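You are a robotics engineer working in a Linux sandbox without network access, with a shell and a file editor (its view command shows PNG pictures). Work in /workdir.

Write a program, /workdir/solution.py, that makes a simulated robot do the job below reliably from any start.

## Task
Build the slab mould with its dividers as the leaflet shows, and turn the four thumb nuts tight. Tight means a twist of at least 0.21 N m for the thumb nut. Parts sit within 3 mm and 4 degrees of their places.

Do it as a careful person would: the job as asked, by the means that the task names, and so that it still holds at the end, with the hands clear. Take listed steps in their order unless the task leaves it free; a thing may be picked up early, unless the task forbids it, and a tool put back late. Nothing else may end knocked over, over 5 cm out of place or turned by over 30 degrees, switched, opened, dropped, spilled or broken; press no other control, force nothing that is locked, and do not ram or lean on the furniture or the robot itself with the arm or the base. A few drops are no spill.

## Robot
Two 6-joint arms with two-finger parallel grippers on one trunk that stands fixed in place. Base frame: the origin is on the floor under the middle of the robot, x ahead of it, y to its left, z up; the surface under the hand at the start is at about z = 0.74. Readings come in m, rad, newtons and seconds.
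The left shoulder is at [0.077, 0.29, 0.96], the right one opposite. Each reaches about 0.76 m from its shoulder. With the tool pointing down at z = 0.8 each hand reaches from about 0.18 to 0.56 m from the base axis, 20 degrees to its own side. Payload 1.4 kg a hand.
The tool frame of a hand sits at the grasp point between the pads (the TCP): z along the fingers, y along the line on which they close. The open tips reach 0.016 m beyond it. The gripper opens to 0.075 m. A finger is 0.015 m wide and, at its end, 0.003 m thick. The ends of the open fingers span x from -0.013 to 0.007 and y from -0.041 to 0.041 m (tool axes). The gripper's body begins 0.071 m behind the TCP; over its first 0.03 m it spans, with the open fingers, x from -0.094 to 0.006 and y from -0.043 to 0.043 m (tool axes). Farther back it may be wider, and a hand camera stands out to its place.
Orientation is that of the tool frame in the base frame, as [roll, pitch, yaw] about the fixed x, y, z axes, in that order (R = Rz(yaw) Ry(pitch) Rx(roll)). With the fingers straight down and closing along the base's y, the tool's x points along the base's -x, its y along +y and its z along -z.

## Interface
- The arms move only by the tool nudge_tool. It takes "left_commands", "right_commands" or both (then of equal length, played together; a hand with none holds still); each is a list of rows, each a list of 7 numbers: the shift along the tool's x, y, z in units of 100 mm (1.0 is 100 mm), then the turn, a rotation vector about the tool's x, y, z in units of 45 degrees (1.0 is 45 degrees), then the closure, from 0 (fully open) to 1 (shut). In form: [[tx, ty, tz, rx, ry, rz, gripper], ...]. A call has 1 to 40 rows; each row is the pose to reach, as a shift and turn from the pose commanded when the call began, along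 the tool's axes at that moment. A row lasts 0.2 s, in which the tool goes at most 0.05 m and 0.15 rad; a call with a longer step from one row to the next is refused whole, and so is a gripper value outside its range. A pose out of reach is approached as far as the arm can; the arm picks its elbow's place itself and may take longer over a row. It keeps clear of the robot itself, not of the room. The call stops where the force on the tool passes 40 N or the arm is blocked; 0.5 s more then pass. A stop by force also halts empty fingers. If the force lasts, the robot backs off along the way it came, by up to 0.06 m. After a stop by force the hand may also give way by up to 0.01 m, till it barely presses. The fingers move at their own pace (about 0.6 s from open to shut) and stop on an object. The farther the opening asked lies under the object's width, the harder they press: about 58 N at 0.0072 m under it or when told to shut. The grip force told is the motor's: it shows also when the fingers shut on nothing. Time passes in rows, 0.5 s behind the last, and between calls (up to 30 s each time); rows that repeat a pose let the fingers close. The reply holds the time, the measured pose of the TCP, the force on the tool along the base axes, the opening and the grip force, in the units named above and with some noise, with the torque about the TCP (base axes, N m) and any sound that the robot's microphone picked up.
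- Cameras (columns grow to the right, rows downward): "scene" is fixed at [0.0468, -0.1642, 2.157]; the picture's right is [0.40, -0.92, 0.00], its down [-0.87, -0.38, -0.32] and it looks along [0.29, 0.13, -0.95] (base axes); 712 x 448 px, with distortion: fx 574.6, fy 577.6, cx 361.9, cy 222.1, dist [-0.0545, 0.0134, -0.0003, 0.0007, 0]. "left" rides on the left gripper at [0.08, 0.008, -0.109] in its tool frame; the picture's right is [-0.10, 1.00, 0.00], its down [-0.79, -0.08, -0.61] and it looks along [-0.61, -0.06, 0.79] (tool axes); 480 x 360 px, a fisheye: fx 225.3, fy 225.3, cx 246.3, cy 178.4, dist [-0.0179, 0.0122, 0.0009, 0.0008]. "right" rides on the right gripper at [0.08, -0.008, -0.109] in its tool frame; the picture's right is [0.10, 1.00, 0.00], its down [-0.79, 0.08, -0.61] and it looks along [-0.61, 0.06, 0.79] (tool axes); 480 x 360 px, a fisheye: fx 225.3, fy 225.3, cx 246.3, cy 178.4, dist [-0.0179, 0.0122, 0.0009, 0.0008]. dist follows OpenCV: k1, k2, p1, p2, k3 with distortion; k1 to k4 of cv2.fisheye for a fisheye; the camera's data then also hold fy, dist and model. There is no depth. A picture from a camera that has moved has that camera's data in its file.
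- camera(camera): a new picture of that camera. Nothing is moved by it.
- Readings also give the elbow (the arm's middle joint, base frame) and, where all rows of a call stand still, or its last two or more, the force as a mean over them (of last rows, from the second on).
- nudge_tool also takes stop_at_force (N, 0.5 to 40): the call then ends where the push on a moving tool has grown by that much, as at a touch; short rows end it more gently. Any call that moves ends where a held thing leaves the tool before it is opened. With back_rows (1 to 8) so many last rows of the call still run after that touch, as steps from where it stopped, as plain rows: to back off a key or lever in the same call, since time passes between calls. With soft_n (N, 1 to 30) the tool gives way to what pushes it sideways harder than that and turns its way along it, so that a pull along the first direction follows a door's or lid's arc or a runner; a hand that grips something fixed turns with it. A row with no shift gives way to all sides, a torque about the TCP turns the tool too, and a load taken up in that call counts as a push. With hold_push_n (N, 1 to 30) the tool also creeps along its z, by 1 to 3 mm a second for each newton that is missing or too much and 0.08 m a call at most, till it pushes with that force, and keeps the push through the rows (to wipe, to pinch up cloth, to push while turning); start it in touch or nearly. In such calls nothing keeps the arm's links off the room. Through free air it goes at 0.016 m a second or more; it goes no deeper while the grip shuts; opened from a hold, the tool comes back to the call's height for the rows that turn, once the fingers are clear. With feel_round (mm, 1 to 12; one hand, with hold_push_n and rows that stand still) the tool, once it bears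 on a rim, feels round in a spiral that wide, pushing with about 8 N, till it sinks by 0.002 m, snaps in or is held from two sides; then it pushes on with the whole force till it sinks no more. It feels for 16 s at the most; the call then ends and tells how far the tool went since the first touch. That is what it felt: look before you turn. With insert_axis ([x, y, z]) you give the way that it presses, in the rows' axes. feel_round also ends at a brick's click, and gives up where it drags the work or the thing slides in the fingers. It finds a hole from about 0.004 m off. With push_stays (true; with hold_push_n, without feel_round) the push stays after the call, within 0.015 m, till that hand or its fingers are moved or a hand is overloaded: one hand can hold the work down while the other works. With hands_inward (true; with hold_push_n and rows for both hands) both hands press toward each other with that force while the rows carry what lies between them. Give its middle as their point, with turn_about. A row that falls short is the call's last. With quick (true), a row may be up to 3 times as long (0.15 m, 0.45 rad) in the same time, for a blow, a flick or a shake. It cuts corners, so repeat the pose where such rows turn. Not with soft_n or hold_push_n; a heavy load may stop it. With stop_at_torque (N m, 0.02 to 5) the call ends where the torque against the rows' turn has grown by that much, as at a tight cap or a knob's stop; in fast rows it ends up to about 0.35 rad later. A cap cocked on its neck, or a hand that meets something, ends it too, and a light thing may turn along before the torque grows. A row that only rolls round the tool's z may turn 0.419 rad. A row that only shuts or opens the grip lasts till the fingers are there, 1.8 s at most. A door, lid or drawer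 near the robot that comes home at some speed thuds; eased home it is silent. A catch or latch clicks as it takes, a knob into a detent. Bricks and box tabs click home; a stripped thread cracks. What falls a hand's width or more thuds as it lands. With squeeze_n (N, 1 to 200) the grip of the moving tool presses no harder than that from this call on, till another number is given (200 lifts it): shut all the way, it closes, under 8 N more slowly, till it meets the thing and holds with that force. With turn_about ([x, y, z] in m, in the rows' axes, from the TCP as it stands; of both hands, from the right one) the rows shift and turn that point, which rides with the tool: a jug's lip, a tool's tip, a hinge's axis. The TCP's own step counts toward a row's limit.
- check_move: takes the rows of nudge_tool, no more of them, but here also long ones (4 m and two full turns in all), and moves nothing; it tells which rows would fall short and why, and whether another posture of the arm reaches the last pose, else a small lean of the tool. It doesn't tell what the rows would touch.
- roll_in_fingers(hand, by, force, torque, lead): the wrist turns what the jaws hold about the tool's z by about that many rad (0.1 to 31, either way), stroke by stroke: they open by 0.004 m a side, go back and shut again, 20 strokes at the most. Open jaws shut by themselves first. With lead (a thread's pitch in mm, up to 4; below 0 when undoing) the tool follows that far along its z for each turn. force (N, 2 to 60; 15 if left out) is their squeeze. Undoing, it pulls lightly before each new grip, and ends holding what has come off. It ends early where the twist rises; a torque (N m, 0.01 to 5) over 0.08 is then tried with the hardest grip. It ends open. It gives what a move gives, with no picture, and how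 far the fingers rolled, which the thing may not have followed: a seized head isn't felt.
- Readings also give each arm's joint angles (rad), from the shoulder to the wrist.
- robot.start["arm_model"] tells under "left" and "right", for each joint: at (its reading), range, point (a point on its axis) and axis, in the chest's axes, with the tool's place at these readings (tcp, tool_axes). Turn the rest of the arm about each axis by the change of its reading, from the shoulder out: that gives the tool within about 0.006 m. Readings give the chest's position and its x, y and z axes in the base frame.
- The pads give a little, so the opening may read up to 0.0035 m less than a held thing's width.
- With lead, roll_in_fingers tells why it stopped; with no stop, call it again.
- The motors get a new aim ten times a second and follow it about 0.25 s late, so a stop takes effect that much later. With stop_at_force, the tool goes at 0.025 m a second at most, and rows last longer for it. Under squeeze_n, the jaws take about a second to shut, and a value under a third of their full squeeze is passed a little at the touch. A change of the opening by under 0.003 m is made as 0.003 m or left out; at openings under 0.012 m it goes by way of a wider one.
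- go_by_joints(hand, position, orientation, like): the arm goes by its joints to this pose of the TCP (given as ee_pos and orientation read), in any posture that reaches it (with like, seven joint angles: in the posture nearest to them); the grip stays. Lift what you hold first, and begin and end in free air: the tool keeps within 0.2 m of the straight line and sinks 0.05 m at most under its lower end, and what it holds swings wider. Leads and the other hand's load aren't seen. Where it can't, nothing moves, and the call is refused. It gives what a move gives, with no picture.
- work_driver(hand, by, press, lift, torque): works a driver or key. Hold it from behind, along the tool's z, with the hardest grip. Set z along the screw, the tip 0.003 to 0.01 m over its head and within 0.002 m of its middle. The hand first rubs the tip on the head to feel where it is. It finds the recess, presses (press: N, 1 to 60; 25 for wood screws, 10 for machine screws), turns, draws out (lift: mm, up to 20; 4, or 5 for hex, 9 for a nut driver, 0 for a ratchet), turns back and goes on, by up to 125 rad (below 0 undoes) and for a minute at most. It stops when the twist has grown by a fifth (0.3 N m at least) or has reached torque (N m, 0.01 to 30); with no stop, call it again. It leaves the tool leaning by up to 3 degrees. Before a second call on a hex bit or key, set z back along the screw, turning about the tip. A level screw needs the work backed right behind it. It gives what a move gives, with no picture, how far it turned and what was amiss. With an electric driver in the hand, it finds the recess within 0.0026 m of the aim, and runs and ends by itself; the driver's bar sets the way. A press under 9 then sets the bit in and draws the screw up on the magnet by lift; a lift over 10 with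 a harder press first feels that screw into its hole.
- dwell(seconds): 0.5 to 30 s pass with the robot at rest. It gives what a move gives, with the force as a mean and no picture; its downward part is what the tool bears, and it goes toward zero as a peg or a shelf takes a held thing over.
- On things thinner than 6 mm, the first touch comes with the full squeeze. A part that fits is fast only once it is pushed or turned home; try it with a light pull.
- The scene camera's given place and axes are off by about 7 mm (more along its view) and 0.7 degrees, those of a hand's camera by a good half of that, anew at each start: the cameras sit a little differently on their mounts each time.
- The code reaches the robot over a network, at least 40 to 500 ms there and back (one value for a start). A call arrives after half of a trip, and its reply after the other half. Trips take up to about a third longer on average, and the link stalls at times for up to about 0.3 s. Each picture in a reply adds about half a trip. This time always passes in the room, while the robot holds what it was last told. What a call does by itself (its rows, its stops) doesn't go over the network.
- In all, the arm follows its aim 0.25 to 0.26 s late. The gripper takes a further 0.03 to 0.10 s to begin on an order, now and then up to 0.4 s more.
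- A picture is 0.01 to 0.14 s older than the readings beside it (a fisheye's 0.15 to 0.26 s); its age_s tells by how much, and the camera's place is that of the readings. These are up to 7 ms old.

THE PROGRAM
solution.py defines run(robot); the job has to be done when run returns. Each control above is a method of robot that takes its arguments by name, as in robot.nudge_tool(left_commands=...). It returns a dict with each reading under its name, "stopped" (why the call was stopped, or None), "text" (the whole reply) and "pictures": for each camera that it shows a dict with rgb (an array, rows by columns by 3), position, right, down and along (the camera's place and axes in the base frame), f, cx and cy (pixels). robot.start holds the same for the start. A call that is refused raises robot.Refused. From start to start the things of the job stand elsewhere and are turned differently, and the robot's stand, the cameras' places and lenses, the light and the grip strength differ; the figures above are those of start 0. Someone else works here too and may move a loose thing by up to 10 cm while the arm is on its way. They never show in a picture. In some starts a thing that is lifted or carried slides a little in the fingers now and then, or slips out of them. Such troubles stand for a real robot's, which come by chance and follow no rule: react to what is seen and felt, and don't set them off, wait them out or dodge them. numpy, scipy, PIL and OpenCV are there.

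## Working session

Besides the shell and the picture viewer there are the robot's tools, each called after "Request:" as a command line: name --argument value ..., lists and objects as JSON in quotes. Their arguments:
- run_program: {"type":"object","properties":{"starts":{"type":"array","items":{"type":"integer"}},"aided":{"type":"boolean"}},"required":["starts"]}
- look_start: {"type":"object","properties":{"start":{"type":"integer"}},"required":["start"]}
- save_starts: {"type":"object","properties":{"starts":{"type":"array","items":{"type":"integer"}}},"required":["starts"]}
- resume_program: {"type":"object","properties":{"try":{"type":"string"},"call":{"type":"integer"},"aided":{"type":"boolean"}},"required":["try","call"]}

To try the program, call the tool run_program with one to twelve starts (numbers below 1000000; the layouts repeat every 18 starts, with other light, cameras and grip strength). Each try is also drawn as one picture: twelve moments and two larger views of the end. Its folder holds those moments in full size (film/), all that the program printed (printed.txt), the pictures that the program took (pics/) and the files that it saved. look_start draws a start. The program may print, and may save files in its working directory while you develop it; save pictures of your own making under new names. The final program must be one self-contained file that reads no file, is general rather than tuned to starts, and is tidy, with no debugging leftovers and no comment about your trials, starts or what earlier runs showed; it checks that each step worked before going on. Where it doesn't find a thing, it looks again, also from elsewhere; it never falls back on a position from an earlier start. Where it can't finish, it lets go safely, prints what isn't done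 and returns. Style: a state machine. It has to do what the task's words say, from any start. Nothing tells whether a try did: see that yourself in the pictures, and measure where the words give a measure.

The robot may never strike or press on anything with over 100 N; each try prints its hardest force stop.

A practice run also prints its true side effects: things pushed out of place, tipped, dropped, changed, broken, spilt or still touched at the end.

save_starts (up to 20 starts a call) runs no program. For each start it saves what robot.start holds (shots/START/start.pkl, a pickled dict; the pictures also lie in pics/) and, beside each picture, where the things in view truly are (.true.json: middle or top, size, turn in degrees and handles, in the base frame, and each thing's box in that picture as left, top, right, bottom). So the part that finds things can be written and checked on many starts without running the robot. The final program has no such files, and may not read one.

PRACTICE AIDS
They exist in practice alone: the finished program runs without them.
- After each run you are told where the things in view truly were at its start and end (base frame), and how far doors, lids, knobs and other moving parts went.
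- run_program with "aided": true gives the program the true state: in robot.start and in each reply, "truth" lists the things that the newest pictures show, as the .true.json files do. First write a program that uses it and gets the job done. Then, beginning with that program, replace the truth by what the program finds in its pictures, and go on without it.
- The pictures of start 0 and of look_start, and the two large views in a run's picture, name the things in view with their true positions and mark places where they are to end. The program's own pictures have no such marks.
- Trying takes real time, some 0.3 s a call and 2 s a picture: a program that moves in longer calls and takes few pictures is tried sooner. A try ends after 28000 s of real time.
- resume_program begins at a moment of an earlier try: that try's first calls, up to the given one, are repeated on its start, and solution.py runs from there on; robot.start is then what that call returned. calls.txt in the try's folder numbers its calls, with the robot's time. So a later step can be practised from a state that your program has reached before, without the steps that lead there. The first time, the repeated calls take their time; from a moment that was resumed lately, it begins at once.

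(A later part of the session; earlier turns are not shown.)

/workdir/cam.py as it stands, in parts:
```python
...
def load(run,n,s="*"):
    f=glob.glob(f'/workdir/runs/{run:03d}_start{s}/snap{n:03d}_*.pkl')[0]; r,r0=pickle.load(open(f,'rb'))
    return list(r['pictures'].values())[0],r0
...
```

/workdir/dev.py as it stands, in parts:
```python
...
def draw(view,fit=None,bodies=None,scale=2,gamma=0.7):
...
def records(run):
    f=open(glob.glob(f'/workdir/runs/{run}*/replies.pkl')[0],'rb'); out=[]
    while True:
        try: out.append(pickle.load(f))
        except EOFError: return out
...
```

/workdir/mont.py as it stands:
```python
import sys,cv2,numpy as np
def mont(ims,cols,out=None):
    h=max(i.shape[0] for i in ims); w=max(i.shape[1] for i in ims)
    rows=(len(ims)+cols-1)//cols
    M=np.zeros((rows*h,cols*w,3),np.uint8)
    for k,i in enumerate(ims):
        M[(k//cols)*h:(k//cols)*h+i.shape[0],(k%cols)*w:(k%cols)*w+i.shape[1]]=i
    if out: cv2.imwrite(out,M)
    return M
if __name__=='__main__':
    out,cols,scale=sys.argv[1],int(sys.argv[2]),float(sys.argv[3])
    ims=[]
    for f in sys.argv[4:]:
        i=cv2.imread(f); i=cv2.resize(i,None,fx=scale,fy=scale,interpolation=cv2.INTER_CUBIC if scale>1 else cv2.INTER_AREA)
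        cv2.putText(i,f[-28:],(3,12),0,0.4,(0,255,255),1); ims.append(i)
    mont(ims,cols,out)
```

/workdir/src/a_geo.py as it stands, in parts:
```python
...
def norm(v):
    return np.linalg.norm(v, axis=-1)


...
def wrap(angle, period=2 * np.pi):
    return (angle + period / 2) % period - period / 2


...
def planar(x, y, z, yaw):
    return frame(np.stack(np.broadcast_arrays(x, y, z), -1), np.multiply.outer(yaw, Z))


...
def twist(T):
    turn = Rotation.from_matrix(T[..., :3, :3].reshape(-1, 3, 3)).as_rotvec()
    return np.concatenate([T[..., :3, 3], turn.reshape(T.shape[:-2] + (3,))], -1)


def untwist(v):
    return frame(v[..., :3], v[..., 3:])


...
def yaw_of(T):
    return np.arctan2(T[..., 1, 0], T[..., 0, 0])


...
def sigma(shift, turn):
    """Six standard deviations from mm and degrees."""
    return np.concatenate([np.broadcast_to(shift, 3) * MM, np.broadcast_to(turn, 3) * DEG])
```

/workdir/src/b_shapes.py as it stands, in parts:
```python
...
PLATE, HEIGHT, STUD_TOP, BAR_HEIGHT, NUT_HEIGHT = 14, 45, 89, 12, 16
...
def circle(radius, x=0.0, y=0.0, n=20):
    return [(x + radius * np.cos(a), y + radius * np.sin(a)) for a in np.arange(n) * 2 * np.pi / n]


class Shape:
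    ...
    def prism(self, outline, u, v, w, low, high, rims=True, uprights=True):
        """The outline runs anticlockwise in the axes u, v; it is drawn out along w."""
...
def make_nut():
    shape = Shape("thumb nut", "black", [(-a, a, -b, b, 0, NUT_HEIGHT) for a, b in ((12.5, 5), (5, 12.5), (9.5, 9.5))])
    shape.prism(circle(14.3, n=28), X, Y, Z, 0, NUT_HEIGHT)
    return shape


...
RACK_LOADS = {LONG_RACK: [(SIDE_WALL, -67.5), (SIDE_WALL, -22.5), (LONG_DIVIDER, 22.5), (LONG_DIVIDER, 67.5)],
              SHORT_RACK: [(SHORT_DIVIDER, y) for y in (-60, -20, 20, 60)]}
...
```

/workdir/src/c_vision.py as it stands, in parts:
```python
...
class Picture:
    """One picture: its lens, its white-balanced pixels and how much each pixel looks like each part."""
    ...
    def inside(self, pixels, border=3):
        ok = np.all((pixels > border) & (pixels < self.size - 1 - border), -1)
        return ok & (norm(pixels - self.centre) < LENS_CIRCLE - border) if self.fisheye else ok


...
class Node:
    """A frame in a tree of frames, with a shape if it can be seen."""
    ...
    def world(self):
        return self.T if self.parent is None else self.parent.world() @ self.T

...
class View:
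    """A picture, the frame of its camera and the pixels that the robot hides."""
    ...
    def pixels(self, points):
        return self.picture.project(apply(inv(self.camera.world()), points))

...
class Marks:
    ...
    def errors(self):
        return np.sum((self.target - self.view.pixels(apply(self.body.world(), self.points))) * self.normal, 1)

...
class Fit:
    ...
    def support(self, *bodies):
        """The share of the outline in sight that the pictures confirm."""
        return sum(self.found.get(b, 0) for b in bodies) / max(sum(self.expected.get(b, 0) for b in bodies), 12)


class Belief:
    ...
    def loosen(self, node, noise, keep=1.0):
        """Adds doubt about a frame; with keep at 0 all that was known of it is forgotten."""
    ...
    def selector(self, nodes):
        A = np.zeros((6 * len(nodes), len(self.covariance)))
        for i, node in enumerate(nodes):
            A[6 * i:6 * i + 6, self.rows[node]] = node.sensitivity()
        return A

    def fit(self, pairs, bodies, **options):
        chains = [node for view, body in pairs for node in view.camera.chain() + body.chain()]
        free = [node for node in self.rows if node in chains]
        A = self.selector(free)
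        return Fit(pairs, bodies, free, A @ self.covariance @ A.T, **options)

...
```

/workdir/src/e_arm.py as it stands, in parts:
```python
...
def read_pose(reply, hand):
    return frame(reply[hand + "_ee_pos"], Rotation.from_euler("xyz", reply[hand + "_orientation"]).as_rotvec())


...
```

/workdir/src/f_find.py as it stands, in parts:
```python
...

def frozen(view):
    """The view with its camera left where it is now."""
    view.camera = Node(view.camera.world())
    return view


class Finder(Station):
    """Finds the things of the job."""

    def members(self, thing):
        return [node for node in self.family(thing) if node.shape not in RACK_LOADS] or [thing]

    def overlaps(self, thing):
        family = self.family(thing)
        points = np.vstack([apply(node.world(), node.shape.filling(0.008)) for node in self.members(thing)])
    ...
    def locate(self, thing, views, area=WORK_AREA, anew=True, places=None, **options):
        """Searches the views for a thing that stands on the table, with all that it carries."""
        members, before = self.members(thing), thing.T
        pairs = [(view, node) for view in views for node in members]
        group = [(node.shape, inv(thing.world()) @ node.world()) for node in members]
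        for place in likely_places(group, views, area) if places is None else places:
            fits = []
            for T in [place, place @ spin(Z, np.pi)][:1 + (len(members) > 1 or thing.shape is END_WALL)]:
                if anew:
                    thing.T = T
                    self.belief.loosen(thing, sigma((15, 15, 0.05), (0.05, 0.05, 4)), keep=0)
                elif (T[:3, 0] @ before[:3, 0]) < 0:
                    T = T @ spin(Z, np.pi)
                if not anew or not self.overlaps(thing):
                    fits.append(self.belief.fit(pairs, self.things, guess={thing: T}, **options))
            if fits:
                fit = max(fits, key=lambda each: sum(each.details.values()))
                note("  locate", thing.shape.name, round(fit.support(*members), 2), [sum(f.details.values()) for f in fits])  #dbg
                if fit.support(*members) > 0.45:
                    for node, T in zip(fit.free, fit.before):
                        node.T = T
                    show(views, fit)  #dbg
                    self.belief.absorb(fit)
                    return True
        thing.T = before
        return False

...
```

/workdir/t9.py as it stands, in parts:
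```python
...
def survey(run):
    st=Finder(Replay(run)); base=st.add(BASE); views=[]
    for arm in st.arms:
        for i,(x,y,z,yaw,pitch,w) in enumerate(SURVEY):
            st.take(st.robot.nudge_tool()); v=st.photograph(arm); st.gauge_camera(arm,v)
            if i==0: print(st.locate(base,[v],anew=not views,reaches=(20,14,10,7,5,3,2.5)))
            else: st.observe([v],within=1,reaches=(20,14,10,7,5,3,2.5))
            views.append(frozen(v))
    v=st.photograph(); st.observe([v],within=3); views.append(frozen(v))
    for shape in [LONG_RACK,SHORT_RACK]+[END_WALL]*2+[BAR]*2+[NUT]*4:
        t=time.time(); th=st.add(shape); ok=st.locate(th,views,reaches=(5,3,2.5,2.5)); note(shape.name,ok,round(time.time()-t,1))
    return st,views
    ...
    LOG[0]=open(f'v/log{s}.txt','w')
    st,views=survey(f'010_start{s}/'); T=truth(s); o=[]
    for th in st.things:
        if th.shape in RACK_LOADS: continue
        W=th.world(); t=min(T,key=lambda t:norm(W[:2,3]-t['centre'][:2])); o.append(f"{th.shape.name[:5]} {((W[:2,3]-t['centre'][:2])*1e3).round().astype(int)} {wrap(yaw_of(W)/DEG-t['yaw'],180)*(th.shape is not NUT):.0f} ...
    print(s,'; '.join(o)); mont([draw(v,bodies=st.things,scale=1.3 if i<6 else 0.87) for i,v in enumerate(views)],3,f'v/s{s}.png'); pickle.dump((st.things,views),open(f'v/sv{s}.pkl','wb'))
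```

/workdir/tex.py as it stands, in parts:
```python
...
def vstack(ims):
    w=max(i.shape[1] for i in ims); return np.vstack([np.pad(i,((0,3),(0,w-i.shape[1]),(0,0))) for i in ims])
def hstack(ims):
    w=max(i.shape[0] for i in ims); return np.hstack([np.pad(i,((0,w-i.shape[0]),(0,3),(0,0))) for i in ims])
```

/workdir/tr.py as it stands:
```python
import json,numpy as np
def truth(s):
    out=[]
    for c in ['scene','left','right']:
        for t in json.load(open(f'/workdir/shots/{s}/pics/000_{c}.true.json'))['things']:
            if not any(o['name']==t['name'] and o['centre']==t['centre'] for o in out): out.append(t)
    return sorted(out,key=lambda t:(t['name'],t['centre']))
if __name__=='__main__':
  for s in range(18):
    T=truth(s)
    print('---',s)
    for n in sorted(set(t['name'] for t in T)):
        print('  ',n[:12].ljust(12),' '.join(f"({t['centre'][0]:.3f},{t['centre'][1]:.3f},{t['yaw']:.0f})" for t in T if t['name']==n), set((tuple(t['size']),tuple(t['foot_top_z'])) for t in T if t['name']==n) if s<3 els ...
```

```bash
cd /workdir; sed -i "s#glob.glob(f'/workdir/runs/{run}\*/replies.pkl')\[0\]#f'/workdir/runs/{run}/replies.pkl'#" dev.py; time python3 t9.py 1 4 6 8 11 15; grep -v candidate v/log1.txt
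```

```text
True
True
1 base [ 11 -25] -1; side  [-400  -22] -32; side  [-400   24] -32; long  [-354 -198] -68; long  [-354 -152] -68; short [-400  -14] -32; short [-400   26] -32; short [-400   66] -32; short [-354 -160] -68; end w [ 17 -36] -4; end w [-400   46] -32; clamp [ 11 -28] -1; clamp [ 12 -36] -2; thumb [-2 39] -0; thumb [-400   46] -0; thumb [-400   46] -0; thumb [-400   46] -0
True
True
4 base [12 -5] 0; side  [-369   23] 23; side  [-360  -52] -46; long  [-360   -8] -46; long  [-360   38] -46; short [-369   31] 23; short [-360  -50] -46; short [-360  -10] -46; short [-360   30] -46; end w [12 -8] -2; end w [10 -6] -1; clamp [-360  -30] -46; clamp [-360  -30] -46; thumb [10 -6] -0; thumb [-34 -14] -0; thumb [-360  -30] -0; thumb [-360  -30] -0
True
True
6 base [20 -6] -0; side  [-258   76] 1; side  [-258  122] 1; long  [-258  166] 1; long  [-296  151] 56; short [-258   84] 1; short [-258  124] 1; short [-258  164] 1; short [-296  143] 56; end w [-258  144] 1; end w [-258  144] 1; clamp [-258  144] 1; clamp [-258  144] 1; thumb [-61 -65] 0; thumb [-258  144] 0; thumb [-258  144] 0; thumb [-258  144] 0
True
False
8 base [  37 -126] 9; side  [-392    6] 67; side  [-392   52] 67; long  [-392   96] 67; long  [-392  142] 67; short [-392   14] 67; short [-392   54] 67; short [-392   94] 67; short [-392  134] 67; end w [-392   74] 67; end w [-392   74] 67; clamp [-392   74] 67; clamp [-392   74] 67; thumb [-392   74] 0; thumb [-392   74] 0; thumb [-392   74] 0; thumb [-392   74] 0
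True
True
11 base [ 8 -7] -0; side  [-278   28] -39; side  [-278   74] -39; long  [-278  118] -39; long  [-270 -137] -39; short [13 -3] -0; short [13 -3] 0; short [13 -2] -0; short [14 -2] -0; end w [12  0] 1; end w [12  2] 0; clamp [15 -7] 1; clamp [17 -8] 1; thumb [ 7 -2] 0; thumb [-1 71] -0; thumb [ 9 -6] -0; thumb [ 8 -5] -0
True
True
15 base [ 15 -23] -1; side  [-412  -70] 48; side  [-412  -26] 48; long  [-412   20] 48; long  [-412   64] 48; short [-412  -63] 48; short [-412  -23] 48; short [-412   17] 48; short [-412   57] 48; end w [-412   -3] 48; end w [-412   -3] 48; clamp [-412   -3] 48; clamp [-412   -3] 48; thumb [-257 -141] -0; thumb [-412   -3] 0; thumb [-412   -3] 0; thumb [-412   -3] 0
[2] fingers left 0.96 [ 0.48 -3.79  3.4   0.14  0.11 -0.24]
[2]   locate base 0.94 [236]
[4] fingers left 0.81 [ 0.36 -3.66  3.48  0.2   0.14 -0.28]
[4] fit base:0.73/226
[6] fingers left 0.27 [ 0.18 -3.63  3.34  0.17  0.21 -0.32]
[6] fit base:0.87/295
[8] fingers right 0.87 [-0.26 -0.77 -3.67  0.21  0.02  0.02]
[8]   locate base 0.91 [284]
[10] fingers right 0.96 [-0.41 -0.73 -3.75  0.13  0.05 -0.06]
[10] fit base:0.96/292
[12] fingers right 0.5 [-0.57 -0.7  -3.62  0.18  0.11 -0.07]
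[12] fit base:0.95/241
[13] fit base:0.93/238
[13]   locate rack 0.36 [1748, 47]
[13]   locate rack 0.3 [1428, 43]
[13]   locate rack 0.26 [1334, 13]
[13]   locate rack 0.23 [1278, 29]
[13]   locate rack 0.25 [1291, 36]
[13]   locate rack 0.22 [1182, 86]
[13]   locate rack 0.16 [627, 34]
[13] rack False 6.1
[13]   locate rack 0.37 [1264, 1267]
[13]   locate rack 0.27 [1045, 1046]
[13]   locate rack 0.21 [845, 841]
[13]   locate rack 0.29 [939, 940]
[13]   locate rack 0.13 [661, 655]
[13]   locate rack 0.23 [953, 953]
[13]   locate rack 0.15 [781, 788]
[13]   locate rack 0.16 [583, 581]
[13] rack False 5.1
[13]   locate end wall 0.38 [356, 478]
[13]   locate end wall 0.49 [472, 469]
[13] end wall True 1.1
[13]   locate end wall 0.4 [391, 483]
[13]   locate end wall 0.4 [408, 511]
[13]   locate end wall 0.14 [327, 295]
[13]   locate end wall 0.17 [310, 331]
[13]   locate end wall 0.35 [313, 391]
[13]   locate end wall 0.14 [369, 352]
[13] end wall False 1.7
[13]   locate clamp bar 0.63 [866]
[13] clamp bar True 0.7
[13]   locate clamp bar 0.57 [758]
[13] clamp bar True 0.7
[13]   locate thumb nut 0.44 [103]
[13]   locate thumb nut 0.34 [52]
[13]   locate thumb nut 0.41 [84]
[13]   locate thumb nut 0.08 [8]
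[13]   locate thumb nut 0.16 [9]
[13]   locate thumb nut 0.45 [78]
[13] thumb nut True 0.6
[13]   locate thumb nut 0.44 [103]
[13]   locate thumb nut 0.34 [52]
[13]   locate thumb nut 0.41 [84]
[13]   locate thumb nut 0.08 [8]
[13]   locate thumb nut 0.16 [9]
[13]   locate thumb nut 0.05 [6]
[13]   locate thumb nut 0.05 [2]
[13] thumb nut False 0.6
[13]   locate thumb nut 0.44 [103]
[13]   locate thumb nut 0.34 [52]
[13]   locate thumb nut 0.41 [84]
[13]   locate thumb nut 0.08 [8]
[13]   locate thumb nut 0.16 [9]
[13]   locate thumb nut 0.05 [6]
[13]   locate thumb nut 0.05 [2]
[13] thumb nut False 0.6
[13]   locate thumb nut 0.44 [103]
[13]   locate thumb nut 0.34 [52]
[13]   locate thumb nut 0.41 [84]
[13]   locate thumb nut 0.08 [8]
[13]   locate thumb nut 0.16 [9]
[13]   locate thumb nut 0.05 [6]
[13]   locate thumb nut 0.05 [2]
[13] thumb nut False 0.6
real	1m52.054s
user	1m49.676s
sys	0m3.769s
```

```bash
cd /workdir
python3 - <<'E'
s=open('/workdir/src/c_vision.py').read()
s=s.replace('''    def fit(self, pairs, bodies, **options):''','''    def pin(self, node):
        """A new frame that stays where this one is now, and shares its errors."""
        chain, steps = node.chain(), untwist(np.eye(6) * 1e-6)
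        offsets = [inv(link.world()) @ node.world() for link in chain]
        A = np.hstack([twist(inv(T) @ steps @ T).T / 1e-6 for T in offsets]) @ self.selector(chain)
        A = np.vstack([np.eye(len(self.covariance)), A])
        pinned = Node(node.world())
        self.rows[pinned] = slice(len(A) - 6, len(A))
        self.covariance = A @ self.covariance @ A.T
        self.loosen(pinned, sigma(0.1, 0.02))
        return pinned

    def fit(self, pairs, bodies, **options):''')
open('/workdir/src/c_vision.py','w').write(s)
s=open('/workdir/src/f_find.py').read()
a=s.index('def frozen'); b=s.index('class Finder')
s=s[:a]+s[b:]
s=s.replace('''    def members(self, thing):''','''    def kept(self, view):
        """The view, made to last when the arm moves on."""
        view.camera = self.belief.pin(view.camera)
        return view

    def members(self, thing):''')
s=s.replace('''                    for node, T in zip(fit.free, fit.before):
                        node.T = T
''','''                    for node, T in zip(fit.free, fit.before):
                        node.T = T
''')
open('/workdir/src/f_find.py','w').write(s)
E
sed -i 's/frozen(v)/st.kept(v)/g; s/reaches=(5,3,2.5,2.5)/reaches=(8,5,3,2.5)/' t9.py
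sed -i "s/W=th.world(); t=/W=G@th.world(); t=/; s/T=truth(s); o=\[\]/T=truth(s); o=[]; b=[t for t in T if 'base' in t['name']][0]; B=st.things[0].T; G=planar(*b['centre'][:2],TABLE,yaw_of(B)+wrap(b['yaw']*DEG-yaw_of(B),np.pi))@inv(B)/" t9.py
(python3 t9.py 1 4 6 & python3 t9.py 8 11 15; wait) 2>&1 | grep -v True; grep -v candidate v/log1.txt | tail -22; head -20 v/log8.txt
```

```text
1 base [0 0] 0; side  [-3 -1] -0; side  [-3 -1] -0; long  [-3 -1] -0; long  [-3 -1] -0; short [-7 11] -0; short [-6 11] -0; short [-6 12] -0; short [-7 13] -0; end w [3 7] 0; end w [ 5 10] 0; clamp [2 5] -0; clamp [3 3] -0; thumb [-3  1] 0; thumb [-410   55] -0; thumb [-410   55] -0; thumb [-410   55] -0
4 base [0 0] 0; side  [-4 -4] -0; side  [-4 -3] -0; long  [-3 -3] -0; long  [-3 -4] -0; short [1 9] -1; short [1 9] -1; short [1 8] -1; short [1 8] -1; end w [0 6] -1; end w [4 5] -1; clamp [ 0 -4] -0; clamp [2 2] -0; thumb [-3 -1] 0; thumb [-45  -8] -0; thumb [-2  3] 0; thumb [-2  7] -0
6 base [0 0] 0; side  [-5 -6] 0; side  [-6 -6] 0; long  [-5 -5] 0; long  [-5 -5] 0; short [-2  8] -0; short [-2  7] -0; short [-2  6] -0; short [-3  6] -0; end w [1 6] -1; end w [0 8] -0; clamp [1 1] -1; clamp [0 2] -1; thumb [-86 -57] -0; thumb [-5  3] 0; thumb [-6  3] 0; thumb [-6  3] 0
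False
8 base [0 0] 0; side  [-449    0] -9; side  [-442    4] -9; long  [-436    9] -9; long  [-430   54] -9; short [-10  16] -6; short [-7 56] -6; short [-4 96] -6; short [ -1 135] -6; end w [-3 98] -6; end w [-438  -13] -9; clamp [-33 105] -6; clamp [-438  -13] -9; thumb [-438  -13] -0; thumb [-438  -13] -0; thumb [-438  -13] -0; thumb [-438  -13] -0
11 base [0 0] 0; side  [-4  1] -1; side  [-4  0] -1; long  [-4  0] -1; long  [-4  0] -1; short [2 5] -1; short [2 6] -1; short [1 6] -1; short [2 6] -1; end w [2 5] -0; end w [3 4] -1; clamp [1 0] -1; clamp [0 1] -1; thumb [0 7] 0; thumb [-13  77] -0; thumb [-4  1] -0; thumb [-2  3] -0
15 base [0 0] 0; side  [-4 -2] 1; side  [-3 -1] 1; long  [-3 -1] 0; long  [-3 -1] 1; short [-6 10] 0; short [-5 10] 0; short [-6  9] 0; short [-5  9] 0; end w [-1  5] 1; end w [-3  7] -0; clamp [1 3] 0; clamp [-1  2] -0; thumb [-3  1] -0; thumb [-4  1] 0; thumb [-12 -92] 0; thumb [-5  5] 0
[13]   locate thumb nut 0.39 [61]
[13]   locate thumb nut 0.18 [9]
[13]   locate thumb nut 0.08 [7]
[13]   locate thumb nut 0.11 [8]
[13]   locate thumb nut 0.04 [4]
[13] thumb nut False 1.0
[13]   locate thumb nut 0.43 [69]
[13]   locate thumb nut 0.42 [80]
[13]   locate thumb nut 0.39 [61]
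[13]   locate thumb nut 0.18 [9]
[13]   locate thumb nut 0.08 [7]
[13]   locate thumb nut 0.11 [8]
[13]   locate thumb nut 0.04 [4]
[13] thumb nut False 1.2
[13]   locate thumb nut 0.43 [69]
[13]   locate thumb nut 0.42 [80]
[13]   locate thumb nut 0.39 [61]
[13]   locate thumb nut 0.18 [9]
[13]   locate thumb nut 0.08 [7]
[13]   locate thumb nut 0.11 [8]
[13]   locate thumb nut 0.04 [4]
[13] thumb nut False 1.2
[2] fingers left 0.95 [-0.12 -1.24 -4.98  0.15  0.33  0.28]
[2]   candidate base [ 0.586 -0.254] 116 0.46
[2]   candidate base [ 0.604 -0.228] 96 0.45
[2]   candidate base [ 0.566 -0.238] 136 0.44
[2]   candidate base [ 0.606 -0.268] 112 0.43
[2]   candidate base [ 0.628 -0.256] 176 0.43
[2]   candidate base [ 0.584 -0.278] 124 0.42
[2]   candidate base [ 0.604 -0.292] 128 0.4
[2]   candidate base [ 0.548 -0.222] 136 0.39
[2]   locate base 0.7 [146]
[4] fingers left 0.81 [-0.04 -1.07 -4.92  0.2   0.29  0.24]
[4] fit base:0.08/261
[6] fingers left 0.23 [-0.39 -1.01 -5.01  0.21  0.41  0.18]
[6] fit base:0.12/292
[8] fingers right 0.87 [-2.05 -0.01  5.17  0.21  0.07  0.32]
[8]   candidate base [ 0.536 -0.14 ] 92 0.78
[8]   candidate base [ 0.518 -0.124] 96 0.72
[8]   candidate base [ 0.542 -0.116] 96 0.61
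[8]   candidate base [ 0.514 -0.15 ] 92 0.61
[8]   candidate base [ 0.536 -0.164] 104 0.57
```

```bash
cd /workdir; python3 - <<'E'
from dev import *
a=cv2.imread('v/s1.png'); b=cv2.imread('v/s8.png'); cv2.imwrite('v/a.png',np.vstack([a[:936],b[:468]]))
E
```

```text
(no output)
```

View /workdir/v/a.png

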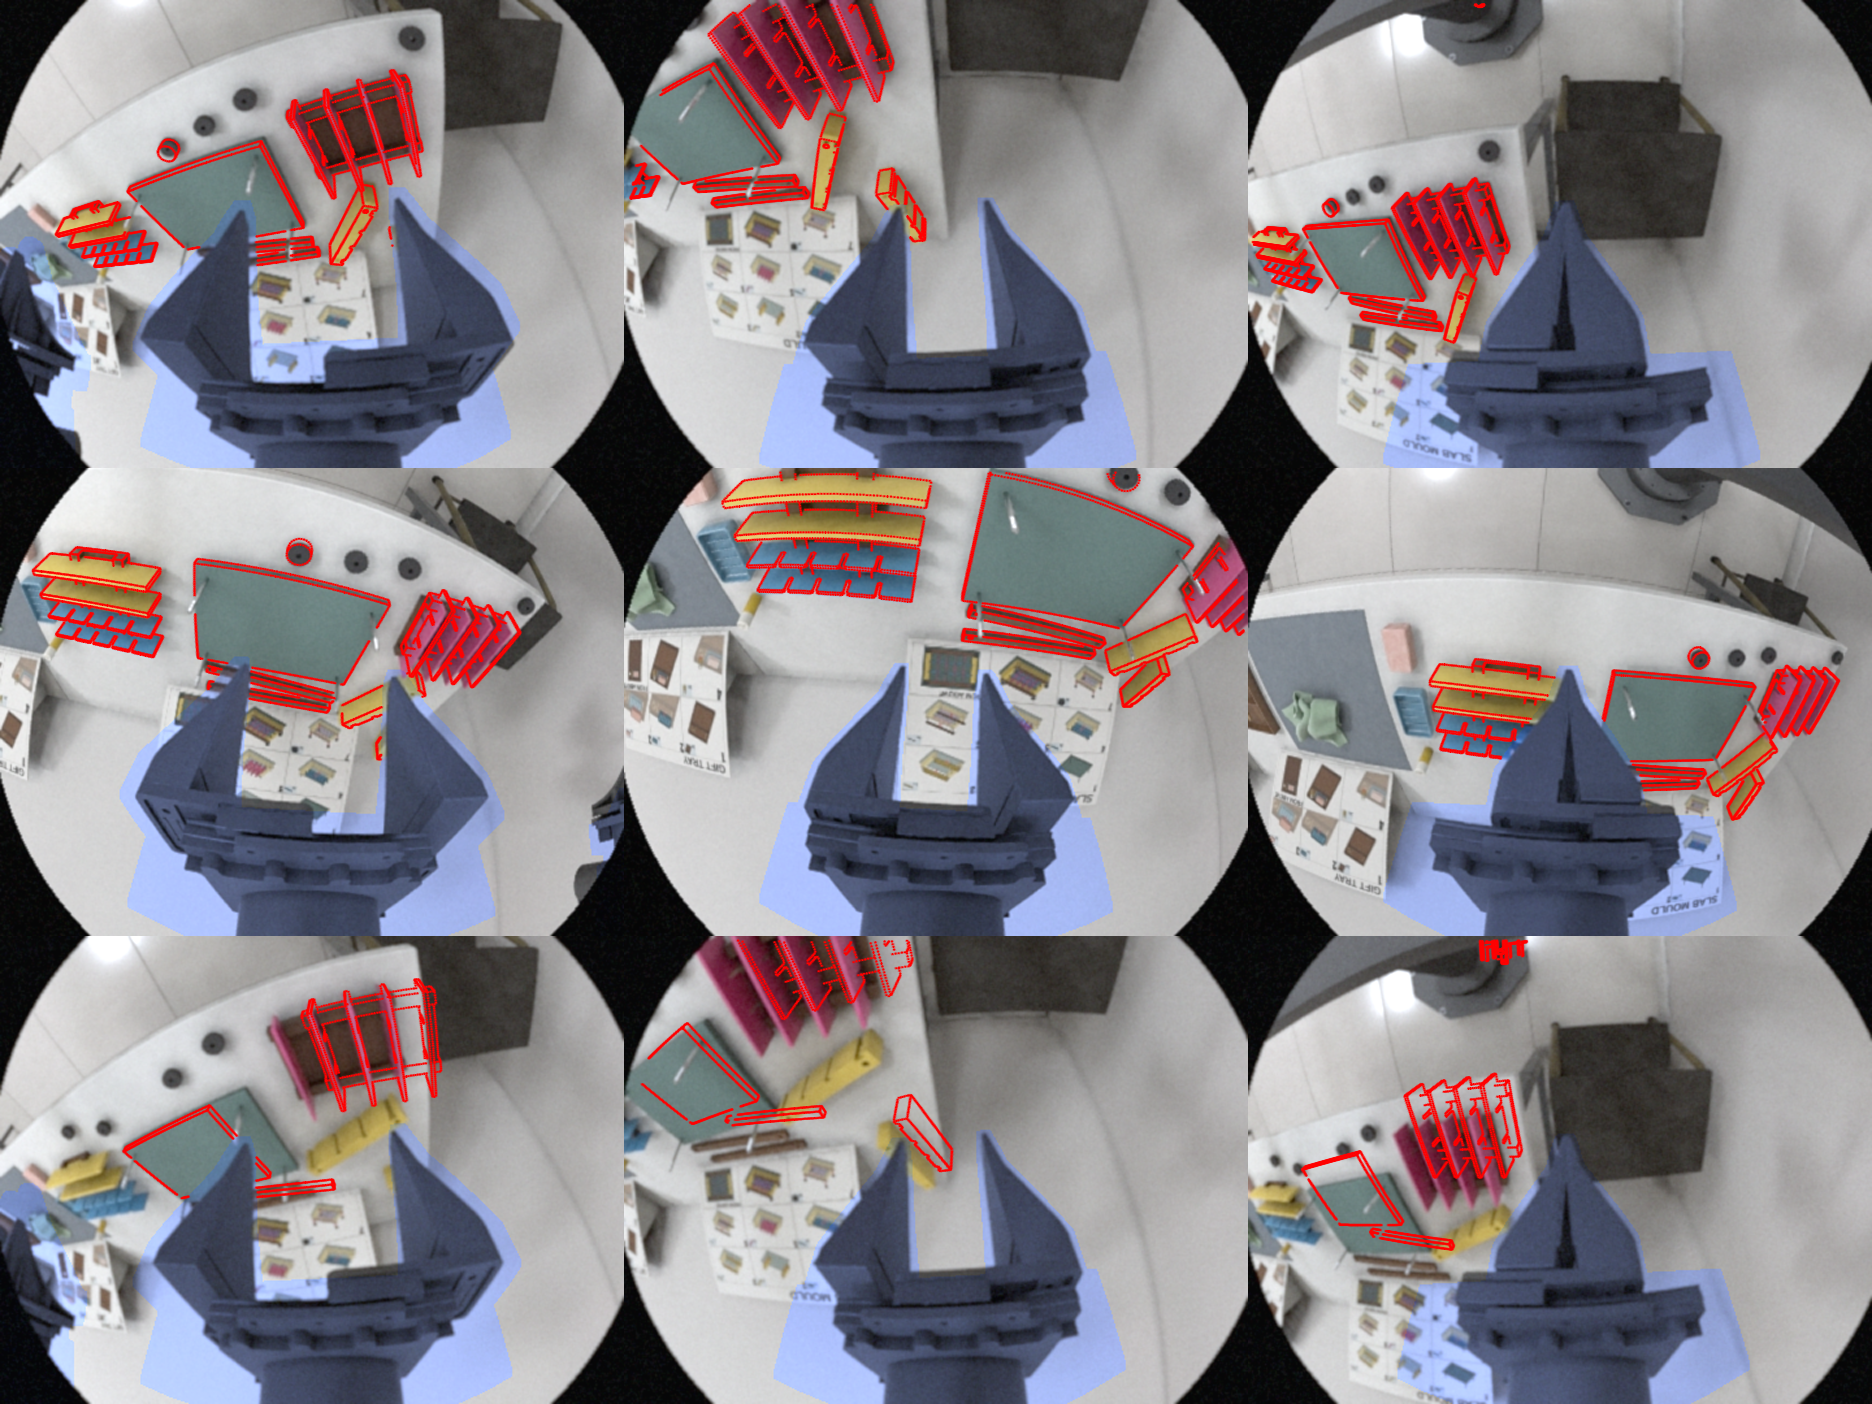

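```bash
cd /workdir; cat > t10.py <<'E'
from dev import *
from tr import truth
ims=[]
for s in (1,15,6):
    things,views=pickle.load(open(f'v/sv{s}.pkl','rb')); T=truth(s); W=[]
    b=[t for t in T if 'base' in t['name']][0]; B=things[0].T; G=planar(*b['centre'][:2],TABLE,yaw_of(B)+wrap(b['yaw']*DEG-yaw_of(B),np.pi))@inv(B)
    for v in views: v.camera.T=G@v.camera.T
    for t in T:
        c=[th for th in things if th.shape.name.split()[-1]==t['name'].split()[-1]]; th=min(c,key=lambda th:norm((G@th.world())[:2,3]-t['centre'][:2])); y=yaw_of(G@th.world())
        W.append(Node(planar(*t['centre'][:2],t['foot_top_z'][0],y+wrap(t['yaw']*DEG-y,np.pi)),None,th.shape))
    free=[v.camera for v in views]+W; cov=np.diag(np.concatenate([sigma(15,2)]*len(views)+[sigma((.3,.3,.01),(.01,.01,.3))]*len(W))**2)
    fit=Fit([(v,w) for v in views for w in W],W,free,cov)
    for n,A in zip(fit.free,fit.after): n.T=A
    print(s,[(A[2,3]-B_[2,3]).round(4) for A,B_ in zip(fit.after[:7],fit.before)])
    for name in sorted({w.shape.name for w in W}):
        o=[]
        for v in views:
            e=np.concatenate([m.errors()[m.border&(m.quality>0.3)] for m in fit.marks if m.view is v and m.body.shape.name==name]); o.append(f'{np.median(e):5.2f}' if len(e)>5 else '    -')
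        print('  ',name.ljust(14),*o,round(fit.support(*[w for w in W if w.shape.name==name]),2))
    ims.append(draw(views[3],fit,scale=4)[150:800,500:1500])
mont(ims[:2],2,'v/a.png')
E
python3 t10.py
```

```text
1 [np.float64(-0.0018), np.float64(0.002), np.float64(0.002), np.float64(0.0004), np.float64(-0.0003), np.float64(0.0005), np.float64(0.0041)]
   base           -0.07  0.00 -0.04 -0.08  0.02 -0.05  0.01 0.82
   clamp bar      -0.23 -0.22 -0.21 -0.14 -0.10 -0.08 -0.06 0.98
   end wall        0.00 -0.07 -0.00  0.01 -0.02 -0.01 -0.02 0.9
   long divider   -0.33 -0.20 -0.28 -0.35 -0.23 -0.31  0.02 0.8
   short divider   0.23 -0.07 -0.10 -0.14 -0.31 -0.34 -0.30 0.69
   side wall       0.11     -  0.14  0.06  0.05  0.09 -0.00 0.86
   thumb nut      -0.66     - -0.68 -0.38 -0.10 -0.35 -0.88 0.73
15 [np.float64(-0.0015), np.float64(0.0019), np.float64(0.001), np.float64(-0.0014), np.float64(-0.0006), np.float64(-0.0007), np.float64(-0.0193)]
   base           -0.12  0.02 -0.00 -0.02 -0.04 -0.06  0.09 0.69
   clamp bar      -0.03 -0.08 -0.10 -0.08 -0.10 -0.12  0.01 0.96
   end wall       -0.02  0.02  0.09 -0.14 -0.06 -0.05 -0.01 0.86
   long divider   -0.29 -0.24 -0.18 -0.28 -0.20 -0.20  0.03 0.84
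   short divider   0.06  0.06 -0.00 -0.35 -0.19 -0.32 -0.06 0.82
   side wall       0.12     -  0.08  0.08  0.06  0.07 -0.03 0.88
   thumb nut      -0.33  0.46 -0.47 -0.36     - -0.46 -0.31 0.75
6 [np.float64(-0.003), np.float64(0.0033), np.float64(-0.0038), np.float64(-0.0024), np.float64(-0.0039), np.float64(-0.0001), np.float64(-0.008)]
   base           -0.02 -0.03  0.03  0.03 -0.10 -0.05  0.00 0.86
   clamp bar      -0.10 -0.18 -0.13 -0.07 -0.12 -0.07 -0.11 0.89
   end wall        0.00 -0.10 -0.02 -0.03  0.04 -0.09  0.02 0.87
   long divider   -0.03     -  0.13 -0.06  0.13 -0.05  0.02 0.78
   short divider   0.14 -0.07 -0.04 -0.22     - -0.19  0.04 0.83
   side wall       0.10     - -0.04 -0.02     -  0.05  0.01 0.83
   thumb nut      -0.40     - -0.73 -0.05     - -0.20 -0.25 0.81
```

View /workdir/v/a.png

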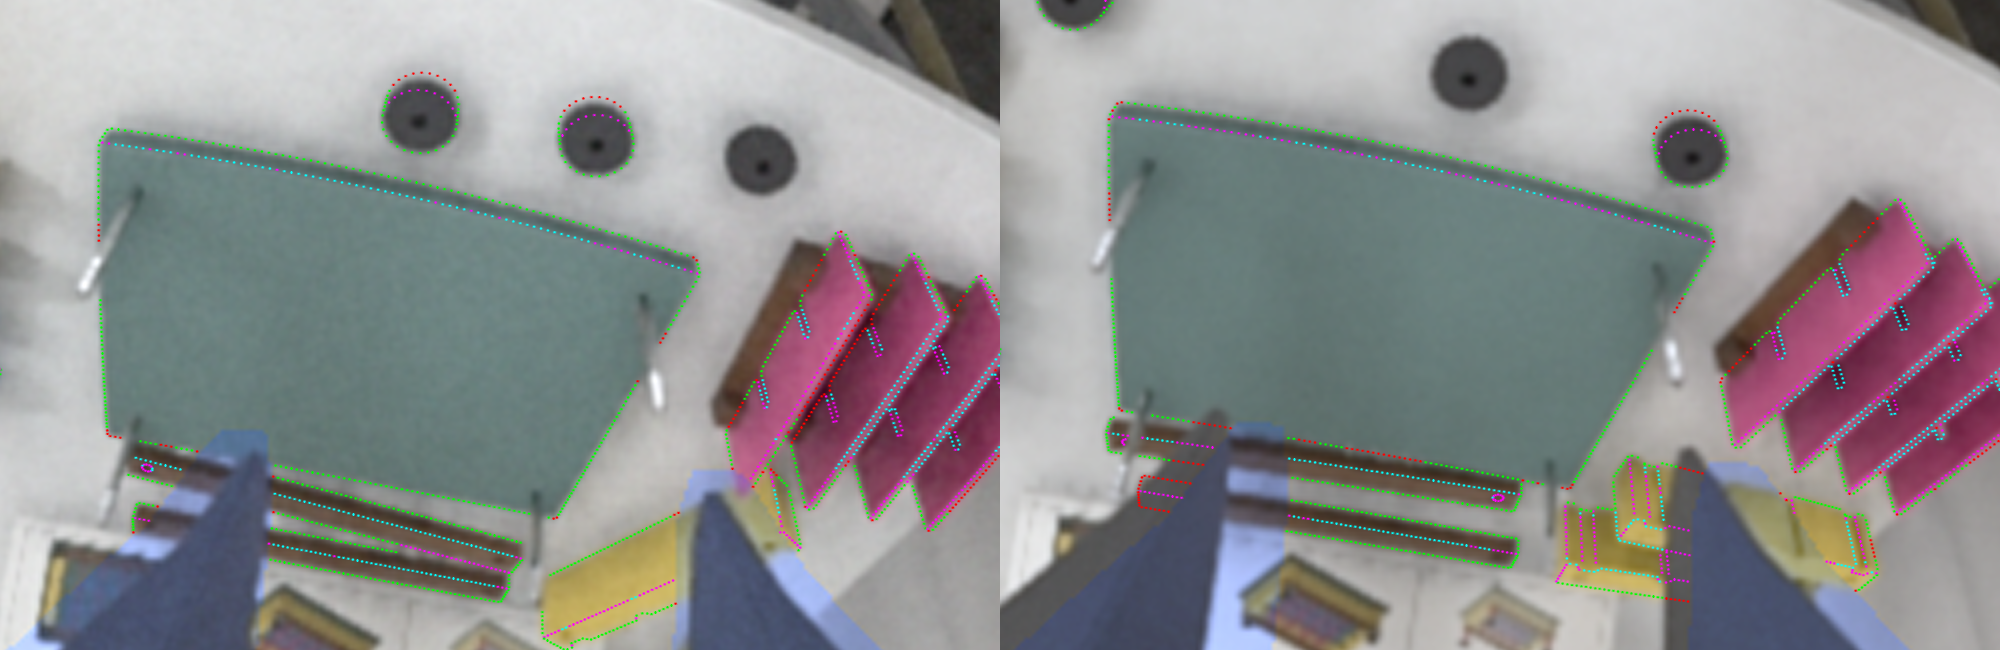

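```bash
cd /workdir; sed -i 's/sigma((.3,.3,.01),(.01,.01,.3))/sigma((.01,.01,.01),(.01,.01,.3))/; s/for s in (1,15,6)/for s in (1,15)/' t10.py; sed -i 's/^    for name in sorted/    print([((A-B_)[:2,3]*1e3).round(1).tolist() for A,B_ in zip(fit.after[7:],fit.before[7:])][::3],[(t["name"][:6],(np.array(t["centre"][:2])-w.T[:2,3]).round(3).tolist()) for t,w in zip(T,W)][:0],G[:3,3].round(3),(twist(G)[3:]\/DEG).round(2))\n&/' t10.py; python3 t10.py
python3 - <<'E'
from dev import *
import old.dev0 as d0
from tr import truth
out=pickle.load(open('cal0.pkl','rb')); c=[]
for s in (3,13):
  for n,h,Tt in out[s]:
    f=glob.glob(f'runs/005_start{s}/snap{n:03d}_*.pkl')[0]; r,r0=pickle.load(open(f,'rb')); P=Picture(r['pictures'][h]); cam=Tt@inv(read_pose(r0,h))@P.given; v=View(P,Node(cam))
    for t in truth(s):
        if 'nut' in t['name']:
            p=np.array(t['centre']); px=v.pixels(p[None])[0]; d=cam[:3,3]-p; el=np.arcsin(d[2]/norm(d))/DEG
            if P.inside(px,25) and (px[1]<150 or abs(px[0]-246)>130) and px[1]<260: c.append((el+norm(d)*200,el,norm(d),cv2.resize(cv2.getRectSubPix(r['pictures'][h]['rgb'][...,::-1].copy(),(50,50),tuple(map(float,px))),None,fx=6,fy=6,interpolation=cv2.INTER_CUBIC)))
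c.sort(key=lambda c:c[0]); print([(round(a[1]),round(a[2],2)) for a in c[:10]]); mont([a[3] for a in c[:10]],5,'v/a.png')
E
```

```text
1 [np.float64(-0.0033), np.float64(0.0016), np.float64(0.0025), np.float64(-0.0002), np.float64(-0.0006), np.float64(0.0001), np.float64(0.006)]
[[0.0, -0.0], [0.0, -0.0], [-0.0, 0.0], [-0.0, 0.0], [0.0, 0.0], [-0.0, -0.0]] [] [-0.01   0.009 -0.   ] [-0.15  0.01  0.61]
   base           -0.09 -0.03 -0.05 -0.13 -0.02 -0.07  0.01 0.82
   clamp bar      -0.22 -0.24 -0.22 -0.14 -0.11 -0.09 -0.08 0.98
   end wall        0.01 -0.08 -0.00  0.00 -0.02 -0.01 -0.01 0.9
   long divider   -0.38 -0.30 -0.31 -0.48 -0.26 -0.49  0.02 0.77
   short divider   0.24 -0.26 -0.25 -0.18 -0.41 -0.33 -0.43 0.69
   side wall       0.14     -  0.11  0.04  0.04  0.06  0.03 0.86
   thumb nut      -0.72     - -0.65 -0.52 -0.22 -0.43 -0.82 0.69
15 [np.float64(-0.001), np.float64(0.0032), np.float64(0.0025), np.float64(-0.0018), np.float64(-0.0007), np.float64(-0.0012), np.float64(-0.0199)]
[[-0.0, -0.0], [-0.0, -0.0], [0.0, 0.0], [-0.0, -0.0], [0.0, -0.0], [-0.0, 0.0]] [] [-0.01   0.003 -0.001] [-0.17 -0.03  1.52]
   base           -0.30  0.04 -0.08 -0.07 -0.13 -0.09  0.01 0.69
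   clamp bar      -0.02 -0.12 -0.13 -0.14 -0.14 -0.13 -0.01 0.96
   end wall        0.03  0.04  0.10 -0.16 -0.11 -0.07 -0.06 0.87
   long divider   -0.43 -0.30 -0.26 -0.43 -0.27 -0.37  0.11 0.83
   short divider   0.02  0.07  0.05 -0.40 -0.30 -0.36 -0.12 0.82
   side wall       0.09     -  0.06  0.07  0.05  0.04 -0.03 0.88
   thumb nut      -0.34  0.25 -0.45 -0.44     - -0.53 -0.39 0.75
[(29, np.float64(0.28)), (32, np.float64(0.3)), (56, np.float64(0.19)), (50, np.float64(0.22)), (53, np.float64(0.21)), (34, np.float64(0.31)), (41, np.float64(0.28)), (44, np.float64(0.27)), (52, np.float64(0.23)), (37, np.float64(0.3))]
```

View /workdir/v/a.png

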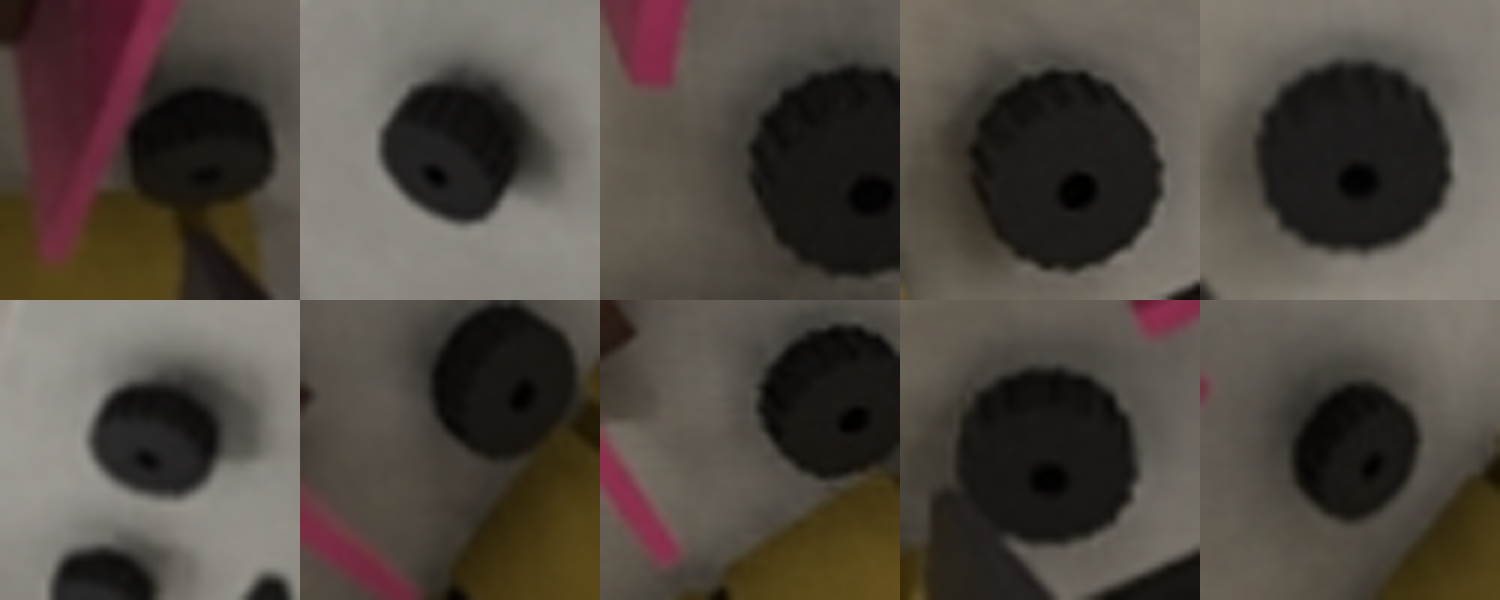

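```bash
cd /workdir; sed -i 's/^    print(\[((A-B_).*/    print((np.array([np.r_[(A-B_)[:3,3],twist(A@inv(B_))[3:]] for A,B_ in zip(fit.after[:7],fit.before)])\/sigma(1,1)).round(1)); print([(th.shape.name[:4],((G@th.world())[:3,3]*1e3).round().tolist()) for th in things][:12])/; s/for s in (1,15)/for s in (1,)/' t10.py; python3 t10.py | head -10; python3 -c "
from tr import *
print([(t['name'][:5],t['centre']) for t in truth(1)][:9])"; grep -n "def truth" -A6 tr.py | head -3
```

```text
1 [np.float64(-0.0033), np.float64(0.0016), np.float64(0.0025), np.float64(-0.0002), np.float64(-0.0006), np.float64(0.0001), np.float64(0.006)]
[[ 14.1 -13.   -3.3   0.3   0.6   0.1]
 [ 12.4 -15.1   1.6   0.4   1.1   0. ]
 [ 16.2 -17.5   2.5   0.5   0.9  -0.1]
 [  2.   -2.1  -0.2  -0.    0.2   0.5]
 [  7.8   0.7  -0.6   0.1   0.7  -0.1]
 [  6.8   0.    0.1  -0.1   0.5   0.1]
 [ 16.2   2.4   6.   -0.3   0.9   0.3]]
[('base', [542.0, -108.0, 740.0]), ('rack', [534.0, -402.0, 741.0]), ('side', [466.0, -397.0, 747.0]), ('side', [511.0, -400.0, 747.0]), ('long', [556.0, -403.0, 747.0]), ('long', [601.0, -406.0, 747.0]), ('rack', [458.0, 153.0, 739.0]), ('shor', [465.0, 92.0, 745.0]), ('shor', [461.0, 132.0, 745.0]), ('shor', [456.0, 173.0, 745.0]), ('shor', [451.0, 213.0, 745.0]), ('end ', [650.0, 106.0, 739.0])]
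   base           -0.09 -0.03 -0.05 -0.13 -0.02 -0.07  0.01 0.82
[('clamp', [0.679, -0.103, 0.746]), ('clamp', [0.728, -0.1, 0.746]), ('groov', [0.647, 0.099, 0.762]), ('groov', [0.776, 0.193, 0.762]), ('long ', [0.559, -0.402, 0.768]), ('long ', [0.604, -0.405, 0.768]), ('short', [0.458, 0.2, 0.768]), ('short', [0.462, 0.161, 0.768]), ('short', [0.467, 0.121, 0.768])]
2:def truth(s):
3-    out=[]
4-    for c in ['scene','left','right']:
```

```bash
cd /workdir; python3 - <<'E'
s=open('/workdir/src/b_shapes.py').read()
s=s.replace("shape.prism(circle(14.3, n=28), X, Y, Z, 0, NUT_HEIGHT)","shape.prism(circle(14.2, n=28), X, Y, Z, 6, NUT_HEIGHT)")
open('/workdir/src/b_shapes.py','w').write(s)
E
cat > t11.py <<'E'
from dev import *
from tr import truth
def errs(s,things):
    T=truth(s); P=[];Q=[]
    for th in things:
        if th.shape in RACK_LOADS or th.shape.name=='rack': continue
        W=th.world(); t=min(T,key=lambda t:norm(W[:2,3]-t['centre'][:2]))
        if norm(W[:2,3]-t['centre'][:2])<0.035: P.append(W[:2,3]); Q.append(t['centre'][:2])
    P,Q=np.array(P),np.array(Q); p,q=(P-P.mean(0))@[1,1j],(Q-Q.mean(0))@[1,1j]; k=(q@p.conj())/(p@p.conj()); e=p*k/abs(k)-q
    return f'n {len(P)} scale {1/abs(k):.4f} rms {np.sqrt(np.mean(abs(e)**2))*1e3:.1f} max {abs(e).max()*1e3:.1f} shift {((P-Q).mean(0)*1e3).round()} turn {np.angle(k)/DEG:.1f}'
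if __name__=='__main__':
 for s in (1,4,6,15):
    things,views=pickle.load(open(f'v/sv{s}.pkl','rb')); print(s,errs(s,things))
    W=[t for t in things if t.world()[0,3]>0.1 and t.shape.name not in('rack','thumb nut')]; A=[t for t in things if t.world()[0,3]>0.1]
    roots=[t for t in A if t.parent is None and t.shape.name!='thumb nut']
    free=[v.camera for v in views]+roots; cov=np.diag(np.concatenate([sigma(15,2)]*len(views)+[sigma((10,10,.01),(.01,.01,2))]*len(roots))**2)
    for it in range(2):
        fit=Fit([(v,w) for v in views for w in W],A,free,cov,reaches=(4,3,2.5))
        for n,T in zip(fit.free,fit.after): n.T=T
        print('  ',errs(s,W),round(fit.support(*W),2))
E
python3 t11.py
```

```text
1 n 14 scale 1.0238 rms 6.6 max 9.4 shift [  7. -12.] turn 0.6
   n 13 scale 1.0133 rms 3.8 max 5.5 shift [  7. -12.] turn 0.6 0.8
   n 13 scale 1.0058 rms 1.6 max 2.5 shift [  7. -12.] turn 0.7 0.86
4 n 16 scale 1.0186 rms 5.2 max 7.4 shift [ 1. -2.] turn 0.5
   n 13 scale 1.0080 rms 2.4 max 3.6 shift [ 1. -2.] turn 0.5 0.87
   n 13 scale 1.0068 rms 2.0 max 3.2 shift [ 1. -2.] turn 0.5 0.87
6 n 16 scale 1.0206 rms 5.4 max 8.9 shift [10.  1.] turn 0.0
   n 13 scale 1.0153 rms 4.2 max 6.1 shift [11.  0.] turn 0.0 0.83
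   n 13 scale 1.0122 rms 3.5 max 4.7 shift [11.  1.] turn 0.0 0.84
15 n 16 scale 1.0170 rms 4.6 max 6.7 shift [  5. -17.] turn 1.5
   n 13 scale 1.0091 rms 2.7 max 4.3 shift [  6. -17.] turn 1.5 0.82
   n 13 scale 1.0087 rms 2.9 max 5.8 shift [  6. -16.] turn 1.5 0.82
```

```bash
cd /workdir; sed -i 's/for s in (1,)/for s in (15,)/; s/^    ims.append.*/    ims+=[draw(views[0],fit,scale=5)[400:1100,300:1300],draw(views[4],fit,scale=4)[0:700,900:1900],draw(views[2],fit,scale=7)[900:1600,250:1250],draw(views[5],fit,scale=6)[800:1500,1450:2450]]/; s/mont(ims\[:2\]/mont(ims/' t10.py; python3 t10.py >/dev/null
```

```text
(no output)
```

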